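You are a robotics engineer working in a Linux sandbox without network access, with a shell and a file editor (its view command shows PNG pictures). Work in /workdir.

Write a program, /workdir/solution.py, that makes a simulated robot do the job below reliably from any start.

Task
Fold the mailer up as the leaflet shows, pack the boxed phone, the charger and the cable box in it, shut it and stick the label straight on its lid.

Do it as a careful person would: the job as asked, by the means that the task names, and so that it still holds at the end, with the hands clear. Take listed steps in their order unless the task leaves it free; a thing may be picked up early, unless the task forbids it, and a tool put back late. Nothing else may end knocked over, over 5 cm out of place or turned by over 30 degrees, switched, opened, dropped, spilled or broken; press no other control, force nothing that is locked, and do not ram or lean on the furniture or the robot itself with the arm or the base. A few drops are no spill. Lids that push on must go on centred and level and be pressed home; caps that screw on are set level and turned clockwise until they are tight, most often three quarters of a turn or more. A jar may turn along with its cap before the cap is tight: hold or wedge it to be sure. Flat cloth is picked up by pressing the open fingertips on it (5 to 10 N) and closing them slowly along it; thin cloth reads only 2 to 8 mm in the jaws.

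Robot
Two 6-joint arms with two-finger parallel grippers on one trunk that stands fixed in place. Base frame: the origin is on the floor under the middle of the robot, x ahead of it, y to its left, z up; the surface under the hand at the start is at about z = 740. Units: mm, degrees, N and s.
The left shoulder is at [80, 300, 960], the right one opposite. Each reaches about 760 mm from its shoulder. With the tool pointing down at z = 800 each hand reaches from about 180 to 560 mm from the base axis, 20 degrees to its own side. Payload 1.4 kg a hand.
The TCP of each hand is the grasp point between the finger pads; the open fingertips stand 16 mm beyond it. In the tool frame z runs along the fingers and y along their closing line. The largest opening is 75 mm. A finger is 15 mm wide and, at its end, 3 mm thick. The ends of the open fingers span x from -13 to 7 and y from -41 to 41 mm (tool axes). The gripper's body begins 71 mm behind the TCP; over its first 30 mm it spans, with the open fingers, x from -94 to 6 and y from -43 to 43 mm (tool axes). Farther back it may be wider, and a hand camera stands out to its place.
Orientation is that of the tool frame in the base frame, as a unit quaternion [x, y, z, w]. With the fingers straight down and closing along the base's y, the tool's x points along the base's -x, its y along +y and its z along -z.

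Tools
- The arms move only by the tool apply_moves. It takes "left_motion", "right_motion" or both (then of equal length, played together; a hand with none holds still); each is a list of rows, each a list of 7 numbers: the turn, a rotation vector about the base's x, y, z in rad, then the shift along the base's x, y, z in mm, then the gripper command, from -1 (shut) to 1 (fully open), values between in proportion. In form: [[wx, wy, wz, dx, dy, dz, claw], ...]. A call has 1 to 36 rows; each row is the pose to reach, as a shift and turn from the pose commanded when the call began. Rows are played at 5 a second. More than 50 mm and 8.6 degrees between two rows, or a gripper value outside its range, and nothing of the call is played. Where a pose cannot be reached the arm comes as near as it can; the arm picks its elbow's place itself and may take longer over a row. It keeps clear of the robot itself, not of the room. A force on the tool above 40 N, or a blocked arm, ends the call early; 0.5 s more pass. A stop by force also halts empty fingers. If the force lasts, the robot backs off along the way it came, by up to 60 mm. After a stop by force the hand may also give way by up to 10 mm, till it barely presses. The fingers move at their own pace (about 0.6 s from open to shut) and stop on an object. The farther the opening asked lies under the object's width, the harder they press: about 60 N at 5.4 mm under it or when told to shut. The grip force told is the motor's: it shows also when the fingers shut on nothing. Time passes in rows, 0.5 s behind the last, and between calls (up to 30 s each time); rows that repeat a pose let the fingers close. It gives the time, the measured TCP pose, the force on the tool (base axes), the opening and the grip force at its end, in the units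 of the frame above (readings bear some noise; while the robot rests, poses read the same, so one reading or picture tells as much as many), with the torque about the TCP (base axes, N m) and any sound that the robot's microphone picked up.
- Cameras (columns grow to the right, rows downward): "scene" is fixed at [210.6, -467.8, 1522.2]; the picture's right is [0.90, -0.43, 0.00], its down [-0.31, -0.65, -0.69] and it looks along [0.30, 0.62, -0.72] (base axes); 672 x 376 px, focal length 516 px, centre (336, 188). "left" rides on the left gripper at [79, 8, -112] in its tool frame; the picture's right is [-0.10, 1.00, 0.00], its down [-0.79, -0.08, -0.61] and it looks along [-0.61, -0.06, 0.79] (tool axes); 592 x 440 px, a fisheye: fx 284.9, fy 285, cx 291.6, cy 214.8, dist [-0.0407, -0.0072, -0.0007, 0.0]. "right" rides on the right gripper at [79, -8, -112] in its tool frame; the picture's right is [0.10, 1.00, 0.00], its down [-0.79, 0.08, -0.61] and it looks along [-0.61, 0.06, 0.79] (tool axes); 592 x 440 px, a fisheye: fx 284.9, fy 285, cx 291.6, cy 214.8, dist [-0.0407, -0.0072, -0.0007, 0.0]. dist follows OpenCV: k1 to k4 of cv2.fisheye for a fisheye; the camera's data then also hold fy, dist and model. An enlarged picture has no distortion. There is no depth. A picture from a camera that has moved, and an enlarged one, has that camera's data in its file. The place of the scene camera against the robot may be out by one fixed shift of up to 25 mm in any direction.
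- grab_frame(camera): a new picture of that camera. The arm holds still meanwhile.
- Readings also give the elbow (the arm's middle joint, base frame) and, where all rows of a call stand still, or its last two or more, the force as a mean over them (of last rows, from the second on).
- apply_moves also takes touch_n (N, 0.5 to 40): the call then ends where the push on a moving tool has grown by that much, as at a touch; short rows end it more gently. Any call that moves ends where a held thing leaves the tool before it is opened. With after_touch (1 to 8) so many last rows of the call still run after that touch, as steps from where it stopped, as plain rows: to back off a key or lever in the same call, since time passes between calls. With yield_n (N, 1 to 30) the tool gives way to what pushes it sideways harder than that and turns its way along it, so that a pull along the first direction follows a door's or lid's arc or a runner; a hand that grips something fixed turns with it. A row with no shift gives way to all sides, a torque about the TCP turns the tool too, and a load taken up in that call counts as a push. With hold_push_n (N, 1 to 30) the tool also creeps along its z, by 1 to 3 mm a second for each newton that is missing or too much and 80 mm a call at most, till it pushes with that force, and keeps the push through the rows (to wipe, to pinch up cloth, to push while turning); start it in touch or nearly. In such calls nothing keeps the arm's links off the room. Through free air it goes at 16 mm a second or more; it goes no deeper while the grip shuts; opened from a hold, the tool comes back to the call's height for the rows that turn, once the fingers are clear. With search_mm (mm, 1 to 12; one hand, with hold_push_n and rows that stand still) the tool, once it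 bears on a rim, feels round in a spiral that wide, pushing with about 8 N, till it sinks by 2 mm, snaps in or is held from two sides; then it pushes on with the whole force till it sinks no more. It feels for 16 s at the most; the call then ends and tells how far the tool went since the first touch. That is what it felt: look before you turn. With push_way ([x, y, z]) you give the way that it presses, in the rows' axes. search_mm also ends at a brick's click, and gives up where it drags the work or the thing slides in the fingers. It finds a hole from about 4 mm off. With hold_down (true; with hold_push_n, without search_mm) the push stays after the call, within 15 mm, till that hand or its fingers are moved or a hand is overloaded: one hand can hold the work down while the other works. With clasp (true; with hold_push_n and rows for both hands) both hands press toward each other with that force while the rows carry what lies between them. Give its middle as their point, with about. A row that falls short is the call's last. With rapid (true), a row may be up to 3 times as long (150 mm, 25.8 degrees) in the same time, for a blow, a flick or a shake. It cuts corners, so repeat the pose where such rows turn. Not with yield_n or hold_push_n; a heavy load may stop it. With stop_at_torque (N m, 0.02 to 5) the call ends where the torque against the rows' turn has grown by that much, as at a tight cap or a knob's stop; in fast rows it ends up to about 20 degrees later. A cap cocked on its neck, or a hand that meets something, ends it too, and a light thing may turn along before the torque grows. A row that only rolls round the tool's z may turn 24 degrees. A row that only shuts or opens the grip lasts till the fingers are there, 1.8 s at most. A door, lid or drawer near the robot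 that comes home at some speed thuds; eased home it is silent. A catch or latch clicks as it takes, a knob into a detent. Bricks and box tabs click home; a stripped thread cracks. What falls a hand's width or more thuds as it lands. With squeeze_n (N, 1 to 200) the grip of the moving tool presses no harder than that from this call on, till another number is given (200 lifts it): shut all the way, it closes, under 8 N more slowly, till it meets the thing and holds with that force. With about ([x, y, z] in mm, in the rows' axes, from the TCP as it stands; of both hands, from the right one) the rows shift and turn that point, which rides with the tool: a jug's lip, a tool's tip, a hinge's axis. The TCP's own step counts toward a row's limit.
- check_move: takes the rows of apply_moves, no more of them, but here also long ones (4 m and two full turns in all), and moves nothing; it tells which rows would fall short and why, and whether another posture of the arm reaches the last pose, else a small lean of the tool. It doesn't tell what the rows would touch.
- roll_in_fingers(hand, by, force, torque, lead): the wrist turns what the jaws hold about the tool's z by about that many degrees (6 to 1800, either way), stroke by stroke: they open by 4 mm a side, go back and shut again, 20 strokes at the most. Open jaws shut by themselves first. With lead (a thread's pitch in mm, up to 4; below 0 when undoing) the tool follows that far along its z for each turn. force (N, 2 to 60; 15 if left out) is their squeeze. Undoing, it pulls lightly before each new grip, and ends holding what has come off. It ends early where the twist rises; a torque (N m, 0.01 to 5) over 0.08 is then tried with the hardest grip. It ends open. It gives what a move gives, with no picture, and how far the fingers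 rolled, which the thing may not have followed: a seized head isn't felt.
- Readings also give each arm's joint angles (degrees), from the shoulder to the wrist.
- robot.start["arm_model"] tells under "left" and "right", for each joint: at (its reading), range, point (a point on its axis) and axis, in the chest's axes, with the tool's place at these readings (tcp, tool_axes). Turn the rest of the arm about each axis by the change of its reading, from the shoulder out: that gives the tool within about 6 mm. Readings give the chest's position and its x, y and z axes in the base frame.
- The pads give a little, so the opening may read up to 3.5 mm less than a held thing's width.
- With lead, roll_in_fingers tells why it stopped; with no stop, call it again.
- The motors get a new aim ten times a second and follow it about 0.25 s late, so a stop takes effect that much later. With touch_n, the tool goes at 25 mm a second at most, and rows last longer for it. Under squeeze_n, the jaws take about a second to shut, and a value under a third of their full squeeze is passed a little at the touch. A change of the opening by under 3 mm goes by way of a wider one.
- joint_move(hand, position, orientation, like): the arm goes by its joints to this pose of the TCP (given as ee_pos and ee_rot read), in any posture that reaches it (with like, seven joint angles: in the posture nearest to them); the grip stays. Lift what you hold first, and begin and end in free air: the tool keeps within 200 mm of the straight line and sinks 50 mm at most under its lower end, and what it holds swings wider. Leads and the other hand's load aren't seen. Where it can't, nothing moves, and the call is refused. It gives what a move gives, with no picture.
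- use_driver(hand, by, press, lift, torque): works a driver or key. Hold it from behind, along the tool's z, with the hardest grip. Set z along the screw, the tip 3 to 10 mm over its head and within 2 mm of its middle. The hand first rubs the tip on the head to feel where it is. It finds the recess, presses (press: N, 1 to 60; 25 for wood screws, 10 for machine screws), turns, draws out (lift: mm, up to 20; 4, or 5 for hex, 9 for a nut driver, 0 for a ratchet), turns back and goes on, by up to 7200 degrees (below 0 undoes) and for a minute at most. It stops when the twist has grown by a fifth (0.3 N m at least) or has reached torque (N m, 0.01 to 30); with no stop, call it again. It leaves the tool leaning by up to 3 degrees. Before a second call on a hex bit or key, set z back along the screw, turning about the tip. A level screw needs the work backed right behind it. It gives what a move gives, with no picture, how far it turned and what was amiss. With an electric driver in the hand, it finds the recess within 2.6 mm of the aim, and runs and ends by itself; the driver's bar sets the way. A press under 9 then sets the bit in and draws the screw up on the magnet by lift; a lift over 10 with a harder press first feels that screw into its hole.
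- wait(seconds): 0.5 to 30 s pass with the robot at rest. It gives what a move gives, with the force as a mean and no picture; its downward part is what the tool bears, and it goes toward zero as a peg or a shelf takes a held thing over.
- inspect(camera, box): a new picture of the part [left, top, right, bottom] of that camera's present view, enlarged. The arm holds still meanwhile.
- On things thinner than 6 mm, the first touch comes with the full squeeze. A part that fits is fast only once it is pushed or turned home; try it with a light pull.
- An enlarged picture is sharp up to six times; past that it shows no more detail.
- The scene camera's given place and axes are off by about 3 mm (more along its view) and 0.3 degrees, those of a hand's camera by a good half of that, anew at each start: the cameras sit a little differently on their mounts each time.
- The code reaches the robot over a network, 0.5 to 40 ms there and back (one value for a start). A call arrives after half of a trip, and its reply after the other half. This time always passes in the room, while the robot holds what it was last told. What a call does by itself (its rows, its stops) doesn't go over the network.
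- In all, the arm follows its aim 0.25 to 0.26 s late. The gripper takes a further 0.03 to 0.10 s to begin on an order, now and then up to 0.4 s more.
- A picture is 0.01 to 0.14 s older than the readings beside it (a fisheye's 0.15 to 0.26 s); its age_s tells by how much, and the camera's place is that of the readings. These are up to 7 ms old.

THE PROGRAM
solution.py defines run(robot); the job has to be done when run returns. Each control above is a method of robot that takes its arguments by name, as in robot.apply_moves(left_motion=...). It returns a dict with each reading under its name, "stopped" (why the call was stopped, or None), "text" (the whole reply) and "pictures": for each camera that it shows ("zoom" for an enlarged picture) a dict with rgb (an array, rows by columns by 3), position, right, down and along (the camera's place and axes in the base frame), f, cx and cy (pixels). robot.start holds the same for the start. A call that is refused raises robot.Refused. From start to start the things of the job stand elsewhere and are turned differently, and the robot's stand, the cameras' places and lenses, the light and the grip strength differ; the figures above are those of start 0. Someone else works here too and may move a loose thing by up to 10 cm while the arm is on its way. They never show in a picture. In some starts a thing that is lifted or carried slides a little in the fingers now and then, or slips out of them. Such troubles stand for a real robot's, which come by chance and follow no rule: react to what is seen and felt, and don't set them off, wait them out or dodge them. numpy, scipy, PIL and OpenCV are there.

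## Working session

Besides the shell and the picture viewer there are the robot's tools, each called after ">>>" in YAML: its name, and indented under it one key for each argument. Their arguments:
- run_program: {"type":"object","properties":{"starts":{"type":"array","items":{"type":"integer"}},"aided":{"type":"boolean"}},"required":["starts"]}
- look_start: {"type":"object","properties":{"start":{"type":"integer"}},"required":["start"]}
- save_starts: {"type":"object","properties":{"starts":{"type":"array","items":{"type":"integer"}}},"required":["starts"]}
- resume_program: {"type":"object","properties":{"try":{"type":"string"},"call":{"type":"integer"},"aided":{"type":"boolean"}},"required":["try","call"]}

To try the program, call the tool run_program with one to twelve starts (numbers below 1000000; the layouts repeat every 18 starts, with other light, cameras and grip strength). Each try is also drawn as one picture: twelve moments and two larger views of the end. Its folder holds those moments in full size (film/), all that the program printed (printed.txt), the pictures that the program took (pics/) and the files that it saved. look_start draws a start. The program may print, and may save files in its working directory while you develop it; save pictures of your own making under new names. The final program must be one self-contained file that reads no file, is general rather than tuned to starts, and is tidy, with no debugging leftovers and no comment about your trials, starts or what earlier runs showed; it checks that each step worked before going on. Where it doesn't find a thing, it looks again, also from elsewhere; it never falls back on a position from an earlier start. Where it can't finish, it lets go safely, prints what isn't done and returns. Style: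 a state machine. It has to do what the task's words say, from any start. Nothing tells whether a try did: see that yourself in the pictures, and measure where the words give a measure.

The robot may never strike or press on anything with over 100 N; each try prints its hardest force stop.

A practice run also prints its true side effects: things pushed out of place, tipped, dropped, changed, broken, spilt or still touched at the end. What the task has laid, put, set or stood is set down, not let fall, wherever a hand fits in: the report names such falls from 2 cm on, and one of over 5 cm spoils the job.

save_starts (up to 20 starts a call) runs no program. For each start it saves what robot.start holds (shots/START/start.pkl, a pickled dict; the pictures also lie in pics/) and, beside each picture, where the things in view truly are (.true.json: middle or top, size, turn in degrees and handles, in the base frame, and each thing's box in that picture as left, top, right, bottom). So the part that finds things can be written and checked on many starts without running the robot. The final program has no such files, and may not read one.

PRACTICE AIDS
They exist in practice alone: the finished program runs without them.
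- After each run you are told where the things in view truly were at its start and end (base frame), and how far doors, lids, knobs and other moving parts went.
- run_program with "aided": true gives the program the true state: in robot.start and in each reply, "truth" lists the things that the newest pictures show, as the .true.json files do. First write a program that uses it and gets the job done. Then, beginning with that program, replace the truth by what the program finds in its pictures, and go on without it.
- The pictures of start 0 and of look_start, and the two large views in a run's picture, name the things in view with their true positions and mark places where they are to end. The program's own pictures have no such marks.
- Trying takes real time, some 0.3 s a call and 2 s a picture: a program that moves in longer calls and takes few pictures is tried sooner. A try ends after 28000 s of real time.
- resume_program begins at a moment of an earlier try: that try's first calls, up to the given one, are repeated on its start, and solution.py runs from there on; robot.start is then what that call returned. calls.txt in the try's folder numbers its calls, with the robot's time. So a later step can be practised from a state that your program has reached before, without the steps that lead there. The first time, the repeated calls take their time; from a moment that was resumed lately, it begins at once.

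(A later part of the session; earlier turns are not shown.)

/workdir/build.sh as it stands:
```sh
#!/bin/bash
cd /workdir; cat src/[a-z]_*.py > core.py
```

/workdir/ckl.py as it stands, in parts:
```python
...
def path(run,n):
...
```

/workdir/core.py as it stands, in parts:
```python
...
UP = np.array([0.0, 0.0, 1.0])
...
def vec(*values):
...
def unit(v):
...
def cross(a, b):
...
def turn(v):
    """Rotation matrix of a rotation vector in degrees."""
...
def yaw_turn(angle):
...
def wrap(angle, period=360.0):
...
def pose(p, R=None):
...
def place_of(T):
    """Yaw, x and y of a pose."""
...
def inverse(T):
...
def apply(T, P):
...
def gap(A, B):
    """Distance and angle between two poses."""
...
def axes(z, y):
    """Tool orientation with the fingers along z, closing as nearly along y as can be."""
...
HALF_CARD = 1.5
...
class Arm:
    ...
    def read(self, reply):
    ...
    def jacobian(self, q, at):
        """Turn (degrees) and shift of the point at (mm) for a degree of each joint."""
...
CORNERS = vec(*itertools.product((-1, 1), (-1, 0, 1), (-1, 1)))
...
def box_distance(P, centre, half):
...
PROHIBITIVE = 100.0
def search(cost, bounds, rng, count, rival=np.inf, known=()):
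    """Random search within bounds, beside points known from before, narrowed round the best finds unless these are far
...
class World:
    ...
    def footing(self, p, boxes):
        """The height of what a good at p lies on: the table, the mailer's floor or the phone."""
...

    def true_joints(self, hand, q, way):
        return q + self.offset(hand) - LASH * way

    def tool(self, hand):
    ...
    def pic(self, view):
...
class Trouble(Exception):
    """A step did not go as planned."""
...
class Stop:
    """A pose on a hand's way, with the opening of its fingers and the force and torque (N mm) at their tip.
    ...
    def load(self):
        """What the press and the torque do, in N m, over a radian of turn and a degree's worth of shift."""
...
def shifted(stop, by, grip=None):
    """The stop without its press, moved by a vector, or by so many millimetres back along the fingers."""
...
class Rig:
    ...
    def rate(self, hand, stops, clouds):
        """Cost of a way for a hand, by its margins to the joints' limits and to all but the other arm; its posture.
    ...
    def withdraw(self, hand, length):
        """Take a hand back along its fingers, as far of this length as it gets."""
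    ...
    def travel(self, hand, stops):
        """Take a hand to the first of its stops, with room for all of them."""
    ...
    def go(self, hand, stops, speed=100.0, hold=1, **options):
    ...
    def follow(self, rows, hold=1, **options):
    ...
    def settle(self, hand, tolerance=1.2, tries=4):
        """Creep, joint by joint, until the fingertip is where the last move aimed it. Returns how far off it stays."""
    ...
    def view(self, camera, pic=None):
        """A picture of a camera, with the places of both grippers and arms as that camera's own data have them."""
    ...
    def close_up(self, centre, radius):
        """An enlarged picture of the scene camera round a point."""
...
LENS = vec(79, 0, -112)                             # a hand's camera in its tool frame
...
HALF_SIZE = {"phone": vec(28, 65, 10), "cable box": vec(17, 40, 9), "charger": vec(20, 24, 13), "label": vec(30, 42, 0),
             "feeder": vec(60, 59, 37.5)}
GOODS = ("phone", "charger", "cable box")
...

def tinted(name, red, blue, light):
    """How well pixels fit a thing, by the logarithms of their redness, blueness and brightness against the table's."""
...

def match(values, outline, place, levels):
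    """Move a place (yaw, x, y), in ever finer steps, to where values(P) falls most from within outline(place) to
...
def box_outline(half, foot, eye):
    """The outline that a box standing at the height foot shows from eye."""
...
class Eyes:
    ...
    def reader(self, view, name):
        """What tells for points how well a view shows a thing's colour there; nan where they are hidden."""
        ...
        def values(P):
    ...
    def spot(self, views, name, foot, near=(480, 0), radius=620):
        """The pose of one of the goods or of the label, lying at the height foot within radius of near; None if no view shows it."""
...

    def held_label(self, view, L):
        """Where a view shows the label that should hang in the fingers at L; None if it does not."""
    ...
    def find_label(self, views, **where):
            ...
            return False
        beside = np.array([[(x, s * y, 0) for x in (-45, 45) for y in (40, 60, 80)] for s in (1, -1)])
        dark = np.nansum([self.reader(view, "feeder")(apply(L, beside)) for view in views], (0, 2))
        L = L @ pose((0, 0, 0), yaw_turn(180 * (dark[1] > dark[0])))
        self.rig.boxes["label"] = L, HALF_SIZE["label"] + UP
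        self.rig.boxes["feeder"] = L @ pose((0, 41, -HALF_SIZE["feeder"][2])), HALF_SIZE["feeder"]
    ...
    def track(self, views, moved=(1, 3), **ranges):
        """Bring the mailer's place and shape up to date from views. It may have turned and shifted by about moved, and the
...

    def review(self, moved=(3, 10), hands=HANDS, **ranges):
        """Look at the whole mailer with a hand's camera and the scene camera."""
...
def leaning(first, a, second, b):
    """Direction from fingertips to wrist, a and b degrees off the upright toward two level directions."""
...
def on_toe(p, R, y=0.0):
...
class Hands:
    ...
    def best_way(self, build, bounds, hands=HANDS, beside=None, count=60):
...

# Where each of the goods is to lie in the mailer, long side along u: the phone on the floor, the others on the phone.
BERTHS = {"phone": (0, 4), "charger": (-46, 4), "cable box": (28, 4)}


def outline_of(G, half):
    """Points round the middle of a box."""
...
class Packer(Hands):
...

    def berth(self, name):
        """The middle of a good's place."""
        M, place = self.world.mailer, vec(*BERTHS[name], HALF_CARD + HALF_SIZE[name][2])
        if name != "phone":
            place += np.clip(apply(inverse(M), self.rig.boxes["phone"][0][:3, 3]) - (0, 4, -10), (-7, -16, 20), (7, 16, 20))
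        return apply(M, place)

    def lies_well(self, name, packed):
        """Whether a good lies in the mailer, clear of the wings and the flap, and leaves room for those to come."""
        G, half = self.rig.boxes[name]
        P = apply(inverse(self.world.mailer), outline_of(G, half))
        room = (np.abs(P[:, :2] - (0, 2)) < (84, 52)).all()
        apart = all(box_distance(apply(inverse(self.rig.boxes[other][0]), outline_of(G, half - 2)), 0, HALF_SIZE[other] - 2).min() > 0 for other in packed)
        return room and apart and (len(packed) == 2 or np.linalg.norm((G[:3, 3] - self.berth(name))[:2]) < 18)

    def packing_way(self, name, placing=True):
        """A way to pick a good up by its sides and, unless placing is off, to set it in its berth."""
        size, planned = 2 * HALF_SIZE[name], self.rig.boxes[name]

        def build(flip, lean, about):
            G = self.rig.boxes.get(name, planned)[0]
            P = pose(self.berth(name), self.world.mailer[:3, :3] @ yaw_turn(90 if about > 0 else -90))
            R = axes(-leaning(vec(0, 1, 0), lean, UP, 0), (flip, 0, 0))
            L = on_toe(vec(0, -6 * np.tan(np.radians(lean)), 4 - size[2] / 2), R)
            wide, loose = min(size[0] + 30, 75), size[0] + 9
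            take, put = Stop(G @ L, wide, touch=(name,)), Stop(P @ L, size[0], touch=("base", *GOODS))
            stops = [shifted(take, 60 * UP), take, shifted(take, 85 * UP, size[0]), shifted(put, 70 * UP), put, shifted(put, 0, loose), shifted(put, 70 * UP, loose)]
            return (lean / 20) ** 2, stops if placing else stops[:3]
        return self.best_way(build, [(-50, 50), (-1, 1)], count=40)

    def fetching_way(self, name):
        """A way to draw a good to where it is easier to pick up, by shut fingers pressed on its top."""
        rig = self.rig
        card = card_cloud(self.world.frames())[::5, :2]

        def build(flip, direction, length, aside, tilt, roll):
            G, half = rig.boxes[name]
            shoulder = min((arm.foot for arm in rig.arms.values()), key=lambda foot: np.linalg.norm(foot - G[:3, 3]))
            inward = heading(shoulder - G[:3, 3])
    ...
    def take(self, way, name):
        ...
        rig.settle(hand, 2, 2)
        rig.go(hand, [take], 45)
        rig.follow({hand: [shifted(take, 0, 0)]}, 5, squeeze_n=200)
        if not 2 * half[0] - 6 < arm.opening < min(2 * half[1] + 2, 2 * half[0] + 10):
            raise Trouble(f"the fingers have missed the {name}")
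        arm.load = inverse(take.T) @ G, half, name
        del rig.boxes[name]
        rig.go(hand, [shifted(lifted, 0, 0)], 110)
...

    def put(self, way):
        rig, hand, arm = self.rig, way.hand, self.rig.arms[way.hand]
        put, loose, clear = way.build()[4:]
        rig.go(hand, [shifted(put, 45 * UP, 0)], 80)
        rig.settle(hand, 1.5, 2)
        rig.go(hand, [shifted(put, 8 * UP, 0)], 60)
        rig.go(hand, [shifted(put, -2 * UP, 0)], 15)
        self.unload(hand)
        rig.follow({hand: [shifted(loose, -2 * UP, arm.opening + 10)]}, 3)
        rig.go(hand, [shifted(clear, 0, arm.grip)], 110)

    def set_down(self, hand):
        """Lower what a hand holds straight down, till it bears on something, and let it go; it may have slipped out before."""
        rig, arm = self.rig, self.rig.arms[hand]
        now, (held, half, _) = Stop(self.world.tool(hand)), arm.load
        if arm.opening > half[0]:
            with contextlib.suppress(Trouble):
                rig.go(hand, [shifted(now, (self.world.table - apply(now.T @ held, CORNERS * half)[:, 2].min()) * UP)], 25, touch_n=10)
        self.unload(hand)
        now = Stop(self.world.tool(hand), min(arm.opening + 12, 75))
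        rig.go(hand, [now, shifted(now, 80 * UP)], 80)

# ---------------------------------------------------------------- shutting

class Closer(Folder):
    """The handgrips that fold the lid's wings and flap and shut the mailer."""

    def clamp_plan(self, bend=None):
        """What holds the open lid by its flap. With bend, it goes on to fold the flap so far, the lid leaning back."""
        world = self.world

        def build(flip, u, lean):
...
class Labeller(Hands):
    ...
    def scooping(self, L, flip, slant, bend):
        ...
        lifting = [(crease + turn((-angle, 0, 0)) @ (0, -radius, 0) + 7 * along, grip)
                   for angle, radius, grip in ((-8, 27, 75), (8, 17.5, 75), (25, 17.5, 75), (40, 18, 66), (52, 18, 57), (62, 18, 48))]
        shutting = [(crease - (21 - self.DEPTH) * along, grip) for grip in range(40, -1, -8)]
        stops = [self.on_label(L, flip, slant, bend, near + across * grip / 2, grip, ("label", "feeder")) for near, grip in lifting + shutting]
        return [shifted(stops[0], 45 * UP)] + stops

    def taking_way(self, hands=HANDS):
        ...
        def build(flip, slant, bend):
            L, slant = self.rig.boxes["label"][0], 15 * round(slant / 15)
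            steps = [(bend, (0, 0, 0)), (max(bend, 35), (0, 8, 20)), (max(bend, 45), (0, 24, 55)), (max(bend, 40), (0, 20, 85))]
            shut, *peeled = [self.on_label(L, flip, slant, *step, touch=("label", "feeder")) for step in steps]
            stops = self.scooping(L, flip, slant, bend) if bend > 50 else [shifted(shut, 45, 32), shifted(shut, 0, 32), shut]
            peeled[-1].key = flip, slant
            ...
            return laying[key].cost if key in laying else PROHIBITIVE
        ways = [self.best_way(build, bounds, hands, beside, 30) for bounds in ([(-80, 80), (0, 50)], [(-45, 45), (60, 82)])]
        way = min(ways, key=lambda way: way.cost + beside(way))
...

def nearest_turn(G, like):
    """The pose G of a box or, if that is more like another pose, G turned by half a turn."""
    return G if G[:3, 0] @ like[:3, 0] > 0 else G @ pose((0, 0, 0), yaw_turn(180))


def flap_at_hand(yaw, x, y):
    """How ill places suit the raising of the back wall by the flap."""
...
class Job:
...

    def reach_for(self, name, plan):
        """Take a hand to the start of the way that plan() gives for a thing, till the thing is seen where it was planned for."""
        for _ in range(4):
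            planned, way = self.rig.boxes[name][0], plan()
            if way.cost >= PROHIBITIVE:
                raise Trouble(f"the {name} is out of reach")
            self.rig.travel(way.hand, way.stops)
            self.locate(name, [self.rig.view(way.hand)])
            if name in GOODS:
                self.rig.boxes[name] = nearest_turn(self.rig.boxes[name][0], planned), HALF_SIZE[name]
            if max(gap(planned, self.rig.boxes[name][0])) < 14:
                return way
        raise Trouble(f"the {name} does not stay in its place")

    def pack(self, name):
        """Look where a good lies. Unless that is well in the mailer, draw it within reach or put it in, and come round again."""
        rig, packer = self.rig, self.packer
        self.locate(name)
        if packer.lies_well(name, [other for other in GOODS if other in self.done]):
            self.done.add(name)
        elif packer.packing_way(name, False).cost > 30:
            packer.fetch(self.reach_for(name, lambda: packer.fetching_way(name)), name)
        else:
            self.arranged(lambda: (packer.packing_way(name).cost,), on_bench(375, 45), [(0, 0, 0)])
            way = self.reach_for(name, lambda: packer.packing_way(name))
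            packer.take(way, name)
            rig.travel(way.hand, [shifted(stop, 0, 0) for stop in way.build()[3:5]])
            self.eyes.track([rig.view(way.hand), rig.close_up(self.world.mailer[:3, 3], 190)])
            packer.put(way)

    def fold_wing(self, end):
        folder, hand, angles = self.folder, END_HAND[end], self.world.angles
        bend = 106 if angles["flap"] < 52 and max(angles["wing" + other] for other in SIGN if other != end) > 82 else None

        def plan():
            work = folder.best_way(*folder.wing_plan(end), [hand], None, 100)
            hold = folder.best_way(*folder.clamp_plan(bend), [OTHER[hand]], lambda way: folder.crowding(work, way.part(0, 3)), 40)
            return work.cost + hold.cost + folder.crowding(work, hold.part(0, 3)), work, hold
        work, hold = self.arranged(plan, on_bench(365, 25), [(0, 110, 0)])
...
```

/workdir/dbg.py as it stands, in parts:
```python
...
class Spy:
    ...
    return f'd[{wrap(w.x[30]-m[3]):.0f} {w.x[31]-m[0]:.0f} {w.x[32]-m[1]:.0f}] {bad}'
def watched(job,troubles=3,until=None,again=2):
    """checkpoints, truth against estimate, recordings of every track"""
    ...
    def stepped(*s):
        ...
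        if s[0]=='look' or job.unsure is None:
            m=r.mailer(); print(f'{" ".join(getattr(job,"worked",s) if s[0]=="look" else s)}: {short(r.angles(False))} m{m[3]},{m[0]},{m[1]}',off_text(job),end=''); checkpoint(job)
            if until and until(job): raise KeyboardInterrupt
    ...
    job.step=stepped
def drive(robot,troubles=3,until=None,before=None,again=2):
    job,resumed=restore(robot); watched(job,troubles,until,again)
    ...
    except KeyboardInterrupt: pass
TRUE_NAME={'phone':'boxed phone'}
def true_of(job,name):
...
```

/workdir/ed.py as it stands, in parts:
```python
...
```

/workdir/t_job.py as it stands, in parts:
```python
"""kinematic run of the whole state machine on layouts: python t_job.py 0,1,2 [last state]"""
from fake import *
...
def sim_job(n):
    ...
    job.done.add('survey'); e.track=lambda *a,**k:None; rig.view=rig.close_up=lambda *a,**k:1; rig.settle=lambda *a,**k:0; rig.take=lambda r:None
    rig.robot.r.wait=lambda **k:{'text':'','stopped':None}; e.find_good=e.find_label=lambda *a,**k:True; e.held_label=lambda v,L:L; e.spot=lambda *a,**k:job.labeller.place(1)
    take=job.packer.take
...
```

```bash
cd /workdir && export OMP_NUM_THREADS=1 && python - <<'E'
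from ed import *
sub('j',"""            steps = [(bend, (0, 0, 0)), (max(bend, 35), (0, 8, 20)), (max(bend, 45), (0, 24, 55)), (max(bend, 40), (0, 20, 85))]
            shut, *peeled = [self.on_label(L, flip, slant, *step, touch=("label", "feeder")) for step in steps]
""","""            shut, *peeled = [self.on_label(L, flip, slant, max(bend, least), (0, ahead * max(bend / 40, 1), up), touch=("label", "feeder"))
                             for least, ahead, up in ((0, 0, 0), (35, 8, 20), (45, 24, 55), (40, 22, 85))]
""")
sub('j',"[(-45, 45), (60, 82)])]","[(-50, 50), (58, 98)])]")
sub('j',"hands, beside, 30) for","hands, beside, 50) for")
sub('j',"(52, 18, 57), (62, 18, 48))]","(52, 18, 57), (max(62, bend - 20), 18, 48))]")
sub('j',"return [shifted(stops[0], 45 * UP)] + stops","return [shifted(stops[0], L[:3, :3] @ (0, 12, 40))] + stops")
# feeder side
sub('f',"""        beside = np.array([[(x, s * y, 0) for x in (-45, 45) for y in (40, 60, 80)] for s in (1, -1)])
        dark = np.nansum([self.reader(view, "feeder")(apply(L, beside)) for view in views], (0, 2))
        L = L @ pose((0, 0, 0), yaw_turn(180 * (dark[1] > dark[0])))
""","""        if where:
            L = nearest_turn(L, self.rig.boxes["label"][0])
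        else:
            beside = np.array([[(x, s * y, 0) for x in (-45, 45) for y in (40, 60, 80)] for s in (1, -1)])
            dark = np.nansum([self.reader(view, "feeder")(apply(L, beside)) for view in views], (0, 2))
            L = L @ pose((0, 0, 0), yaw_turn(180 * (dark[1] > dark[0])))
""")
cut('z',"def nearest_turn(","def flap_at_hand","")
sub('f',"def tinted(",'''def nearest_turn(G, like):
    """The pose G of a box or, if that is more like another pose, G turned by half a turn."""
    return G if G[:3, 0] @ like[:3, 0] > 0 else G @ pose((0, 0, 0), yaw_turn(180))


def tinted(''')
sub('f',"    def held_label(",'''    def held_good(self, view, name, G):
        """Where a view shows the good that should stand level in the fingers at G; they leave only its length in doubt."""
        half = HALF_SIZE[name]
        outline = box_outline(half, G[2, 3] - half[2], self.world.pic(view)["position"])
        place, fall, seen = match(self.reader(view, name), outline, place_of(G), [(3, 27, 1, 0), (1, 3, 1, 0)])
        along = G[:2, 1] @ (place[1:] - G[:2, 3]) * (fall > 0.3 * seen > 0.04)
        return G @ pose((0, along, 0))

    def gauge_height(self, views, name):
        """Correct the height at which a hand is thought to be, by where the lines of sight to a thing cross in two of
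        its pictures."""
        G, half = self.rig.boxes[name][0], HALF_SIZE[name]
        seen = [self.spot([view], name, G[2, 3] - half[2], G[:2, 3], 60) for view in views]
        if all(place is not None for place in seen):
            sights = [place[:3, 3] - self.world.pic(view)["position"] for place, view in zip(seen, views)]
            parallax, apart = (sights[1] / sights[1][2] - sights[0] / sights[0][2])[:2], seen[0][:2, 3] - seen[1][:2, 3]
            size = max(np.linalg.norm(parallax), 0.01)
            if np.linalg.norm(apart) < 8 + 35 * size:
                self.world.lower(views[1].camera, apart @ parallax / size ** 2, 1 / size)

    def held_label(''')
sub('d',"    def true_joints(",'''    def lower(self, hand, by, sigma):
        """A hand has been found to be lower than thought, by about so much."""
        arm, H = self.arms[hand], np.zeros(self.SIZE)
        H[self.OFFSET[hand]] = H[self.LOCAL[hand]] = arm.jacobian(arm.q, arm.reading[:3, 3])[5]
        self.P[self.LOCAL[hand], self.LOCAL[hand]] += np.diag(4 * self.LOCAL_SIGMA ** 2)
        gain = self.P @ H / (H @ self.P @ H + sigma ** 2)
        self.x -= gain * by
        self.P -= np.outer(gain, H @ self.P)

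    def true_joints(''')
cut('z',"    def reach_for(","    def fold_wing(",'''    def reach_for(self, name, plan):
        """Take a hand to the start of the way that plan() gives for a thing, till the thing is seen where it was planned for."""
        rig = self.rig
        for _ in range(4):
            planned, way = rig.boxes[name][0], plan()
            if way.cost >= PROHIBITIVE:
                raise Trouble(f"the {name} is out of reach")
            views = []
            for stops in ([self.eyes.aside(way.hand, way.stops[0], planned[:3, 3]), *way.stops], way.stops):
                rig.travel(way.hand, stops)
                views.append(rig.view(way.hand))
            self.eyes.gauge_height(views, name)
            self.locate(name, views[1:])
            rig.boxes[name] = nearest_turn(rig.boxes[name][0], planned), rig.boxes[name][1]
            if max(gap(planned, rig.boxes[name][0])) < 20:
                return way
        raise Trouble(f"the {name} does not stay in its place")

    def pack(self, name):
        """Look where a good lies. Unless that is well in the mailer, draw it within reach or put it in, and come round again."""
        rig, packer = self.rig, self.packer
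        self.locate(name)
        if packer.lies_well(name, [other for other in GOODS if other in self.done]):
            self.done.add(name)
        elif not packer.inside(name) and packer.packing_way(name, False).cost > 30:
            packer.fetch(self.reach_for(name, lambda: packer.fetching_way(name)), name)
        else:
            if not packer.inside(name):
                self.arranged(lambda: (packer.packing_way(name).cost,), on_bench(375, 45), [(0, 0, 0)])
            way = self.reach_for(name, lambda: packer.packing_way(name))
            packer.take(way, name)
            arm, T = rig.arms[way.hand], self.world.tool(way.hand)
            arm.load = inverse(T) @ self.eyes.held_good(rig.view(way.hand), name, T @ arm.load[0]), *arm.load[1:]
            rig.travel(way.hand, [shifted(stop, 0, 0) for stop in way.build()[3:5]])
            self.eyes.track([rig.view(way.hand), rig.close_up(self.world.mailer[:3, 3], 190)])
            packer.put(way)

''')
sub('f',"    def review(",'''    def aside(self, hand, stop, target):
        """A stop near another from which the hand's camera sees a target at another angle."""
        sight = unit(target - apply(stop.T, LENS))

        def cost(x):
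            other = shifted(stop, x)
            return self.rig.rate(hand, [other], {})[0] + ((np.linalg.norm(cross(x, sight)) - 80) / 15) ** 2 + (x @ sight / 30) ** 2, other
        return search(cost, [(-80, 80), (-80, 80), (0, 80)], self.rig.rng, 20)[1]

    def review(''')
cut('h',"# Where each of the goods","def outline_of","""# Where each of the goods is to lie in the mailer, long side along u: the phone on the floor, the others on the phone.
BERTHS = {"phone": (0, 4), "charger": (-49, 4), "cable box": (28, 4)}


""")
cut('h',"    def berth(","    def fetching_way(",'''    def berth(self, name):
        """The middle of a good's place."""
        M, place = self.world.mailer, vec(*BERTHS[name], HALF_CARD + HALF_SIZE[name][2])
        if name != "phone":
            place += np.clip(apply(inverse(M), self.rig.boxes["phone"][0][:3, 3]) - (0, 4, -10), (-5, -16, 20), (5, 16, 20))
        if name == "cable box":
            place[0] = (apply(inverse(M), outline_of(*self.rig.boxes["charger"]))[:, 0].max() + 80) / 2
        return apply(M, place)

    def inside(self, name):
        return self.world.footing(self.rig.boxes[name][0][:3, 3], {}) > self.world.table

    def lies_well(self, name, packed):
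        """Whether a good lies in the mailer, clear of the wings and the flap, and leaves room for those to come."""
        G, half = self.rig.boxes[name]
        P = apply(inverse(self.world.mailer), outline_of(G, half))
        room = (np.abs(P[:, :2] - (0, 2)) < (85, 53)).all()
        apart = all(box_distance(apply(inverse(self.rig.boxes[other][0]), outline_of(G, half - 2)), 0, HALF_SIZE[other] - 2).min() > 0 for other in packed)
        return room and apart and (len(packed) == 2 or np.linalg.norm((G[:3, 3] - self.berth(name))[:2]) < 16)

    def packing_way(self, name, placing=True):
        """A way to pick a good up by its sides and, unless placing is off, to set it in its berth."""
        size, planned = 2 * HALF_SIZE[name], self.rig.boxes[name]
        spare, under = (22, ("base", *GOODS)) if self.inside(name) else (34, (name,))

        def build(flip, lean, about):
            G = self.rig.boxes.get(name, planned)[0]
            P = pose(self.berth(name), self.world.mailer[:3, :3] @ yaw_turn(90 if about > 0 else -90))
            R = axes(-leaning(vec(0, 1, 0), lean, UP, 0), (flip, 0, 0))
            L = on_toe(vec(0, -6 * np.tan(np.radians(lean)), 5 - size[2] / 2), R)
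            held = next((inverse(arm.load[0]) for arm in self.rig.arms.values() if arm.load), L)
            wide, loose = min(size[0] + spare, 75), size[0] + 9
            take, put = Stop(G @ L, wide, touch=under), Stop(P @ held, size[0], touch=("base", *GOODS))
            stops = [shifted(take, 60 * UP), take, shifted(take, 85 * UP, size[0]), shifted(put, 70 * UP), put, shifted(put, 0, loose), shifted(put, 70 * UP, loose)]
            return (lean / 20) ** 2, stops if placing else stops[:3]
        return self.best_way(build, [(-50, 50), (-1, 1)], count=40)

''')
sub('h',"""        rig.go(hand, [take], 45)
        rig.follow({hand: [shifted(take, 0, 0)]}, 5, squeeze_n=200)
""","""        rig.go(hand, [take], 45)
        rig.settle(hand, 2, 1)
        rig.follow({hand: [shifted(take, 0, 0)]}, 5, squeeze_n=200)
""")
sub('h',"""        arm.load = inverse(take.T) @ G, half, name
""","""        arm.load = inverse(take.T) @ pose((take.T[2, 3] - self.world.tool(hand)[2, 3]) * UP) @ G, half, name
""")
cut('h',"    def put(",None,'''    def put(self, way):
        """Lower the good into its berth. Where it comes to bear on something too early, it is tried a little to the sides."""
        rig, hand, arm = self.rig, way.hand, self.rig.arms[way.hand]
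        put, loose, clear = way.build()[4:]
        for along, across in ((0, 0), (7, 0), (-7, 0), (0, 8), (0, -8)):
            aside = self.world.mailer[:3, :3] @ (along, across, 0)
            rig.go(hand, [shifted(put, aside + 45 * UP, 0)], 80)
            rig.settle(hand, 1.5, 2)
            rig.go(hand, [shifted(put, aside + 6 * UP, 0)], 45)
            if self.world.tool(hand)[2, 3] < put.T[2, 3] + 14:
                break
        rig.go(hand, [shifted(put, aside - 2 * UP, 0)], 15)
        self.unload(hand)
        rig.follow({hand: [shifted(loose, aside - 2 * UP, arm.opening + 10)]}, 3)
        rig.go(hand, [shifted(clear, aside, arm.grip)], 110)

    def set_down(self, hand):
        """Lower what a hand holds straight down and let it go; it may have slipped out before."""
        rig, arm = self.rig, self.rig.arms[hand]
        now, (held, half, _) = Stop(self.world.tool(hand)), arm.load
        if arm.opening > half[0]:
            drop = apply(now.T @ held, CORNERS * half)[:, 2].min() - self.world.footing((now.T @ held)[:3, 3], rig.boxes)
            with contextlib.suppress(Trouble):
                for left in np.linspace(drop, -2, max(int(drop / 20), 0) + 2)[1:]:
                    rig.go(hand, [shifted(now, (left - drop) * UP)], 40)
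                    if self.world.tool(hand)[2, 3] > now.T[2, 3] + left - drop + 12:
                        break
        self.unload(hand)
        rig.go(hand, [Stop(self.world.tool(hand), min(arm.opening + 12, 75))], 80, 2)
        rig.withdraw(hand, 70)
''')
sub('t_job.py',"e.held_label=lambda v,L:L;","e.held_label=lambda v,L:L; e.held_good=lambda v,n,G:G; e.gauge_height=lambda *a:0;")
E
./build.sh; python t4.py | cut -c1-220 | grep -v card; FOLDED=1 timeout 500 python t_job.py "[8,16,12,14]"
```

```text
9 0 True 13 16 (-1, 0) 3
9 -8 True 15 16 (-1, 0) 3
14 0 True 14 16 (-1, 15) 3
14 -8 True 16 16 (-1, 15) 3
12 0 False 16 16 (1, 30) 4
12 -8 False 15 16 (-1, 15) 4
3 0 True 17 16 (-1, 15) 3
3 -8 True 17 16 (-1, 15) 3
8:[-93 422 51] packphone(1) packphone(0) packcharger(1) packcharger(0) packcable box(2) packcable box(0) fold_wingL(3) fold_wingR(3) shut(3) stick_label(7) smooth_label(3) cpu25
16:[-100 467 133] packphone(1) packphone(3) packphone(0) packcharger(2) packcharger(0) >[-90 380 0] packcable box(3) packcable box(0) fold_wingL(3) fold_wingR(3) shut(7) stick_label(6) smooth_label(3) cpu32
12:[-84 263 167] packphone(2) packphone(0) packcharger(2) packcharger(0) packcable box(1) packcable box(2) packcable box(0) fold_wingL(3) fold_wingR(3) shut(2) stick_label(4) FAIL ('smooth_label',) there is no free way for the right hand cpu25
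14:[14 352 -63] packphone(1) packphone(0) packcharger(1) packcharger(0) packcable box(2) packcable box(0) fold_wingL(3) fold_wingR(3) shut(2) stick_label(4) smooth_label(2) cpu21
```

```bash
cd /workdir && export OMP_NUM_THREADS=1 && cp -r src old/src_1145 && python - <<'E'
from ed import *
cut('dbg.py',"def drive(robot","TRUE_NAME=",'''def drive(robot,troubles=3,until=None,before=None,again=2,most=1600):
    real=sys.stdout; sys.stdout=open('out.txt','w',buffering=1)
    try:
        job,resumed=restore(robot); watched(job,troubles,lambda job:job.rig.robot.last['clock']>most or until and until(job),again)
        if resumed: job.tries.clear()
        if before: before(job)
        job.run()
    except KeyboardInterrupt: pass
    except Exception:
        import traceback; print(traceback.format_exc()[-900:])
    sys.stdout=real; print(open('out.txt').read().splitlines()[-1][:60])
''')
sub('dbg.py',"""{short(r.angles(False))} m{m[3]},{m[0]},{m[1]}',off_text(job),end='')""","""{short({k:v for k,v in r.angles(False).items() if k[-1] not in job.done or k[:4]=="wing"})} m{m[3]},{m[0]},{m[1]}',off_text(job),goods_text(job) if s[0] in("pack","stick_label","smooth_label") else "",end='')""")
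sub('dbg.py',"def watched(",'''def goods_text(job):
    T=job.rig.robot.truth; m=T['mailer']; M=inverse(pose(m['centre'],yaw_turn(m['yaw'])))
    return ' '.join(f"{n[:3]}{apply(M,T[n]['centre']).round().astype(int).tolist()}{wrap(T[n]['yaw']-m['yaw']):.0f}".replace(' ','') for n in ('boxed phone','charger','cable box','label') if n in T and np.abs(apply(M,T[n]['centre'])).max()<120)
def watched(''')
E
cat > solution.py <<'E'
import sys; sys.path.insert(0,'/workdir')
from dbg import *
def run(robot):
    drive(robot,5,again=5,most=1450)
E
python -c "import solution"
```

```text
(no output)
```

>>> run_program:
  starts: [0,1,2,3,4,5,7,9,10,12,14,16]
  aided: true

```text
start 0: the program ran to its end; ended at 505 s after 245 calls; force stops 0; side effects: none; picture: runs/090_start0/film.png
truly, at the start (base frame, mm): mailer middle [318.0, 59.0, 741.0], turned -88.0 degrees; boxed phone middle [319.0, 342.0, 750.0], turned -90.0 degrees; mailer inside top [322.0, 60.0, 743.0], turned -88.0 degrees; charger middle [631.0, 272.0, 753.0], turned 29.0 degrees; cable box middle [474.0, 275.0, 749.0], turned -125.0 degrees; label middle [472.0, -153.0, 815.0], turned -117.0 degrees; mailer right front ear middle [236.0, -61.0, 741.0], turned to -0.0 degrees (shut 90.0, open 0.0); mailer front wall middle [231.0, 57.0, 741.0], turned to 0.0 degrees (shut 90.0, open 0.0); mailer left inner wall middle [313.0, 250.0, 741.0], turned to 0.0 degrees (shut 90.0, open 0.0); mailer right outer wall middle [322.0, -67.0, 741.0], turned to -0.0 degrees (shut 90.0, open 0.0); mailer left wall top middle [313.0, 218.0, 741.0], turned to 0.0 degrees (shut 90.0, open 0.0); mailer right wall top middle [323.0, -99.0, 741.0], turned to 0.0 degrees (shut 90.0, open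 0.0); mailer left back ear middle [400.0, 180.0, 741.0], turned to 0.0 degrees (shut 90.0, open 0.0); mailer left outer wall middle [314.0, 185.0, 741.0], turned to -0.0 degrees (shut 90.0, open 0.0); mailer right inner wall middle [324.0, -132.0, 741.0], turned to 0.0 degrees (shut 90.0, open 0.0); mailer right back ear middle [407.0, -56.0, 741.0], turned to 0.0 degrees (shut 90.0, open 0.0)
truly, at the end (base frame, mm): mailer middle [383.0, 93.0, 746.0], turned -90.0 degrees; boxed phone middle [319.0, 342.0, 750.0], turned -90.0 degrees; mailer inside top [387.0, 93.0, 747.0], turned -90.0 degrees; charger middle [631.0, 272.0, 753.0], turned 29.0 degrees; cable box middle [475.0, 275.0, 749.0], turned -126.0 degrees; label middle [472.0, -153.0, 815.0], turned -117.0 degrees; mailer right lid wing middle [483.0, -18.0, 848.0], turned to 0.3 degrees (shut 90.0, open 0.0); mailer front wall middle [309.0, 92.0, 770.0], turned to 55.5 degrees (shut 90.0, open 0.0); mailer left front ear middle [309.0, 210.0, 774.0], turned to -0.2 degrees (shut 90.0, open 0.0); mailer tuck flap middle [518.0, 85.0, 925.0], turned to 11.3 degrees (shut 90.0, open 0.0); mailer lid middle [482.0, 89.0, 852.0], turned to -15.8 degrees (shut 90.0, open 0.0); mailer back wall middle [447.0, 92.0, 775.0], turned to 76.1 degrees (shut 90.0, open 0.0); mailer right back ear middle [451.0, -26.0, 767.0], turned to -9.0 degrees (shut 90.0, open 0.0); mailer left outer wall middle [382.0, 219.0, 753.0], turned to 2.3 degrees (shut 90.0, open 0.0); mailer right front ear middle [310.0, -27.0, 764.0], turned to 0.4 degrees (shut 90.0, open 0.0); mailer left back ear middle [450.0, 210.0, 777.0], turned to -9.0 degrees (shut 90.0, open 0.0)
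truly, parts that move: mailer right front ear turns from 90 (shut) to 0 (open) degrees: -0 at the start, -0 to 2.5 on the way, 0.4 at the end; mailer front wall turns from 90 (shut) to 0 (open) degrees: 0 at the start, 0 to 120.4 on the way, 55.5 at the end; mailer left inner wall turns from 90 (shut) to 0 (open) degrees: 0 at the start, 0 to 0 on the way, -0 at the end; mailer right outer wall turns from 90 (shut) to 0 (open) degrees: -0 at the start, -0 to 2.7 on the way, 2.3 at the end; mailer left wall top turns from 90 (shut) to 0 (open) degrees: 0 at the start, 0 to 1.5 on the way, 1.5 at the end; mailer right wall top turns from 90 (shut) to 0 (open) degrees: 0 at the start, 0 to 0.3 on the way, 0.3 at the end; mailer left back ear turns from 90 (shut) to 0 (open) degrees: 0 at the start, -9.1 to 0.1 on the way, -9 at the end; mailer left outer wall turns from 90 (shut) to 0 (open) degrees: -0 at the start, -0.1 to 2.3 on the way, 2.3 at the end
make_side L: the fingers have missed the mailer

start 1: the program ran to its end; ended at 452 s after 193 calls; force stops 0; side effects: wm box lid is still touched; wm box right dust is still touched; wm box left dust is still touched; picture: runs/090_start1/film.png
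truly, at the start (base frame, mm): mailer middle [510.0, -60.0, 741.0], turned 84.0 degrees; boxed phone middle [361.0, 300.0, 750.0], turned -83.0 degrees; mailer inside top [506.0, -60.0, 743.0], turned 84.0 degrees; charger middle [532.0, 231.0, 753.0], turned -24.0 degrees; cable box middle [327.0, 186.0, 749.0], turned 89.0 degrees; label middle [448.0, -365.0, 815.0], turned -105.0 degrees; mailer left lid wing middle [326.0, -147.0, 741.0], turned to 0.0 degrees (shut 90.0, open 0.0); mailer right lid wing middle [350.0, 65.0, 741.0], turned to 0.0 degrees (shut 90.0, open 0.0); mailer lid middle [339.0, -41.0, 741.0], turned to -0.0 degrees (shut 90.0, open 0.0); mailer left back ear middle [411.0, -168.0, 741.0], turned to 0.0 degrees (shut 90.0, open 0.0); mailer tuck flap middle [257.0, -32.0, 741.0], turned to -0.0 degrees (shut 90.0, open 0.0); mailer back wall middle [423.0, -50.0, 741.0], turned to -0.0 degrees (shut 90.0, open 0.0); mailer right back ear middle [438.0, 67.0, 741.0], turned to 0.0 degrees (shut 90.0, open 0.0); mailer left outer wall middle [496.0, -185.0, 741.0], turned to -0.0 degrees (shut 90.0, open 0.0); mailer left wall top middle [492.0, -218.0, 741.0], turned to 0.0 degrees (shut 90.0, open 0.0); mailer left inner wall middle [488.0, -250.0, 741.0], turned to 0.0 degrees (shut 90.0, open 0.0)
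truly, at the end (base frame, mm): mailer middle [311.0, -199.0, 781.0], turned -2.0 degrees; boxed phone middle [361.0, 300.0, 750.0], turned -83.0 degrees; mailer inside top [310.0, -195.0, 783.0], turned -2.0 degrees; charger middle [532.0, 231.0, 753.0], turned -24.0 degrees; cable box middle [328.0, 200.0, 749.0], turned 101.0 degrees; label middle [466.0, -370.0, 815.0], turned -115.0 degrees; mailer right lid wing middle [364.0, -157.0, 936.0], turned to -4.1 degrees (shut 90.0, open 0.0); mailer tuck flap middle [237.0, -189.0, 962.0], turned to 16.1 degrees (shut 90.0, open 0.0); mailer lid middle [266.0, -155.0, 895.0], turned to 27.6 degrees (shut 90.0, open 0.0); mailer right back ear middle [407.0, -142.0, 863.0], turned to -0.9 degrees (shut 90.0, open 0.0); mailer back wall middle [297.0, -139.0, 820.0], turned to 70.9 degrees (shut 90.0, open 0.0); mailer right outer wall middle [427.0, -203.0, 828.0], turned to -1.1 degrees (shut 90.0, open 0.0); mailer right wall top middle [458.0, -203.0, 840.0], turned to 0.2 degrees (shut 90.0, open 0.0); mailer left lid wing middle [173.0, -136.0, 865.0], turned to -54.6 degrees (shut 90.0, open 0.0); mailer right inner wall middle [488.0, -204.0, 852.0], turned to 0.2 degrees (shut 90.0, open 0.0); mailer right front ear middle [421.0, -287.0, 817.0], turned to 1.2 degrees (shut 90.0, open 0.0)
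truly, parts that move: mailer left lid wing turns from 90 (shut) to 0 (open) degrees: 0 at the start, -58.6 to 0.4 on the way, -54.6 at the end; mailer right lid wing turns from 90 (shut) to 0 (open) degrees: 0 at the start, -4.9 to 0.2 on the way, -4.1 at the end; mailer lid turns from 90 (shut) to 0 (open) degrees: -0 at the start, -13.7 to 52 on the way, 27.6 at the end; mailer left back ear turns from 90 (shut) to 0 (open) degrees: 0 at the start, -32.3 to 0.1 on the way, -32.3 at the end; mailer tuck flap turns from 90 (shut) to 0 (open) degrees: -0 at the start, -0 to 56.9 on the way, 16.1 at the end; mailer back wall turns from 90 (shut) to 0 (open) degrees: -0 at the start, -0.1 to 121.4 on the way, 70.9 at the end; mailer right back ear turns from 90 (shut) to 0 (open) degrees: 0 at the start, -0.9 to 0.2 on the way, -0.9 at the end; mailer left outer wall turns from 90 (shut) to 0 (open) degrees: -0 at the start, -0.1 to 0.2 on the way, -0 at the end
raise_front: wingL=-55 wingR=-4 lid=28 beL=-32 flap=16 back=

start 2: the program ran to its end; ended at 895 s after 453 calls; force stops 0; side effects: none; picture: runs/090_start2/film.png
truly, at the start (base frame, mm): mailer middle [395.0, 84.0, 741.0], turned -125.0 degrees; boxed phone middle [358.0, 349.0, 750.0], turned -47.0 degrees; mailer inside top [398.0, 81.0, 743.0], turned -125.0 degrees; charger middle [566.0, 339.0, 753.0], turned 157.0 degrees; cable box middle [664.0, 366.0, 749.0], turned 148.0 degrees; label middle [375.0, -202.0, 815.0], turned -67.0 degrees; mailer right wall top middle [304.0, -47.0, 741.0], turned to 0.0 degrees (shut 90.0, open 0.0); mailer right inner wall middle [285.0, -73.0, 741.0], turned to 0.0 degrees (shut 90.0, open 0.0); mailer right outer wall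 middle [323.0, -20.0, 741.0], turned to -0.0 degrees (shut 90.0, open 0.0); mailer right front ear middle [257.0, 36.0, 741.0], turned to -0.0 degrees (shut 90.0, open 0.0); mailer right back ear middle [397.0, -62.0, 741.0], turned to 0.0 degrees (shut 90.0, open 0.0); label feeder middle [413.0, -186.0, 777.0], turned -67.0 degrees; mailer front wall middle [324.0, 133.0, 741.0], turned to 0.0 degrees (shut 90.0, open 0.0); mailer back wall middle [466.0, 34.0, 741.0], turned to -0.0 degrees (shut 90.0, open 0.0); mailer right lid wing middle [476.0, -103.0, 741.0], turned to 0.0 degrees (shut 90.0, open 0.0); mailer lid middle [536.0, -15.0, 741.0], turned to -0.0 degrees (shut 90.0, open 0.0)
truly, at the end (base frame, mm): mailer middle [407.0, 131.0, 741.0], turned -92.0 degrees; boxed phone middle [358.0, 360.0, 750.0], turned -50.0 degrees; mailer inside top [411.0, 131.0, 743.0], turned -92.0 degrees; charger middle [594.0, 366.0, 753.0], turned 154.0 degrees; cable box middle [664.0, 366.0, 749.0], turned 148.0 degrees; label middle [375.0, -202.0, 815.0], turned -67.0 degrees; mailer right front ear middle [340.0, 16.0, 769.0], turned to -0.2 degrees (shut 90.0, open 0.0); mailer front wall middle [345.0, 134.0, 770.0], turned to 81.4 degrees (shut 90.0, open 0.0); mailer tuck flap middle [546.0, 126.0, 917.0], turned to 6.7 degrees (shut 90.0, open 0.0); mailer right outer wall middle [402.0, 5.0, 742.0], turned to 0.1 degrees (shut 90.0, open 0.0); mailer left lid wing middle [509.0, 234.0, 848.0], turned to 0.3 degrees (shut 90.0, open 0.0); mailer right wall top middle [400.0, -27.0, 742.0], turned to 0.9 degrees (shut 90.0, open 0.0); mailer lid middle [504.0, 127.0, 847.0], turned to -23.6 degrees (shut 90.0, open 0.0); mailer right inner wall middle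 [399.0, -60.0, 743.0], turned to 1.0 degrees (shut 90.0, open 0.0); mailer right back ear middle [476.0, 13.0, 767.0], turned to -28.7 degrees (shut 90.0, open 0.0); mailer back wall middle [469.0, 129.0, 771.0], turned to 80.8 degrees (shut 90.0, open 0.0)
truly, parts that move: mailer right wall top turns from 90 (shut) to 0 (open) degrees: 0 at the start, 0 to 7.3 on the way, 0.9 at the end; mailer right inner wall turns from 90 (shut) to 0 (open) degrees: 0 at the start, 0 to 1.2 on the way, 1 at the end; mailer right outer wall turns from 90 (shut) to 0 (open) degrees: -0 at the start, -0 to 2.6 on the way, 0.1 at the end; mailer right front ear turns from 90 (shut) to 0 (open) degrees: -0 at the start, -8.8 to 0.8 on the way, -0.2 at the end; mailer right back ear turns from 90 (shut) to 0 (open) degrees: 0 at the start, -54.5 to 0.2 on the way, -28.7 at the end; mailer front wall turns from 90 (shut) to 0 (open) degrees: 0 at the start, 0 to 140.6 on the way, 81.4 at the end; mailer back wall turns from 90 (shut) to 0 (open) degrees: -0 at the start, -0.1 to 156.2 on the way, 80.8 at the end; mailer right lid wing turns from 90 (shut) to 0 (open) degrees: 0 at the start, 0 to 0.4 on the way, 0.2 at the end
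make_side L: beR=-29 front=81 back=81 lid=-24 feL=86 outerL=

start 3: the program ran to its end; ended at 310 s after 153 calls; force stops 0; side effects: wm box flap is still touched; picture: runs/090_start3/film.png
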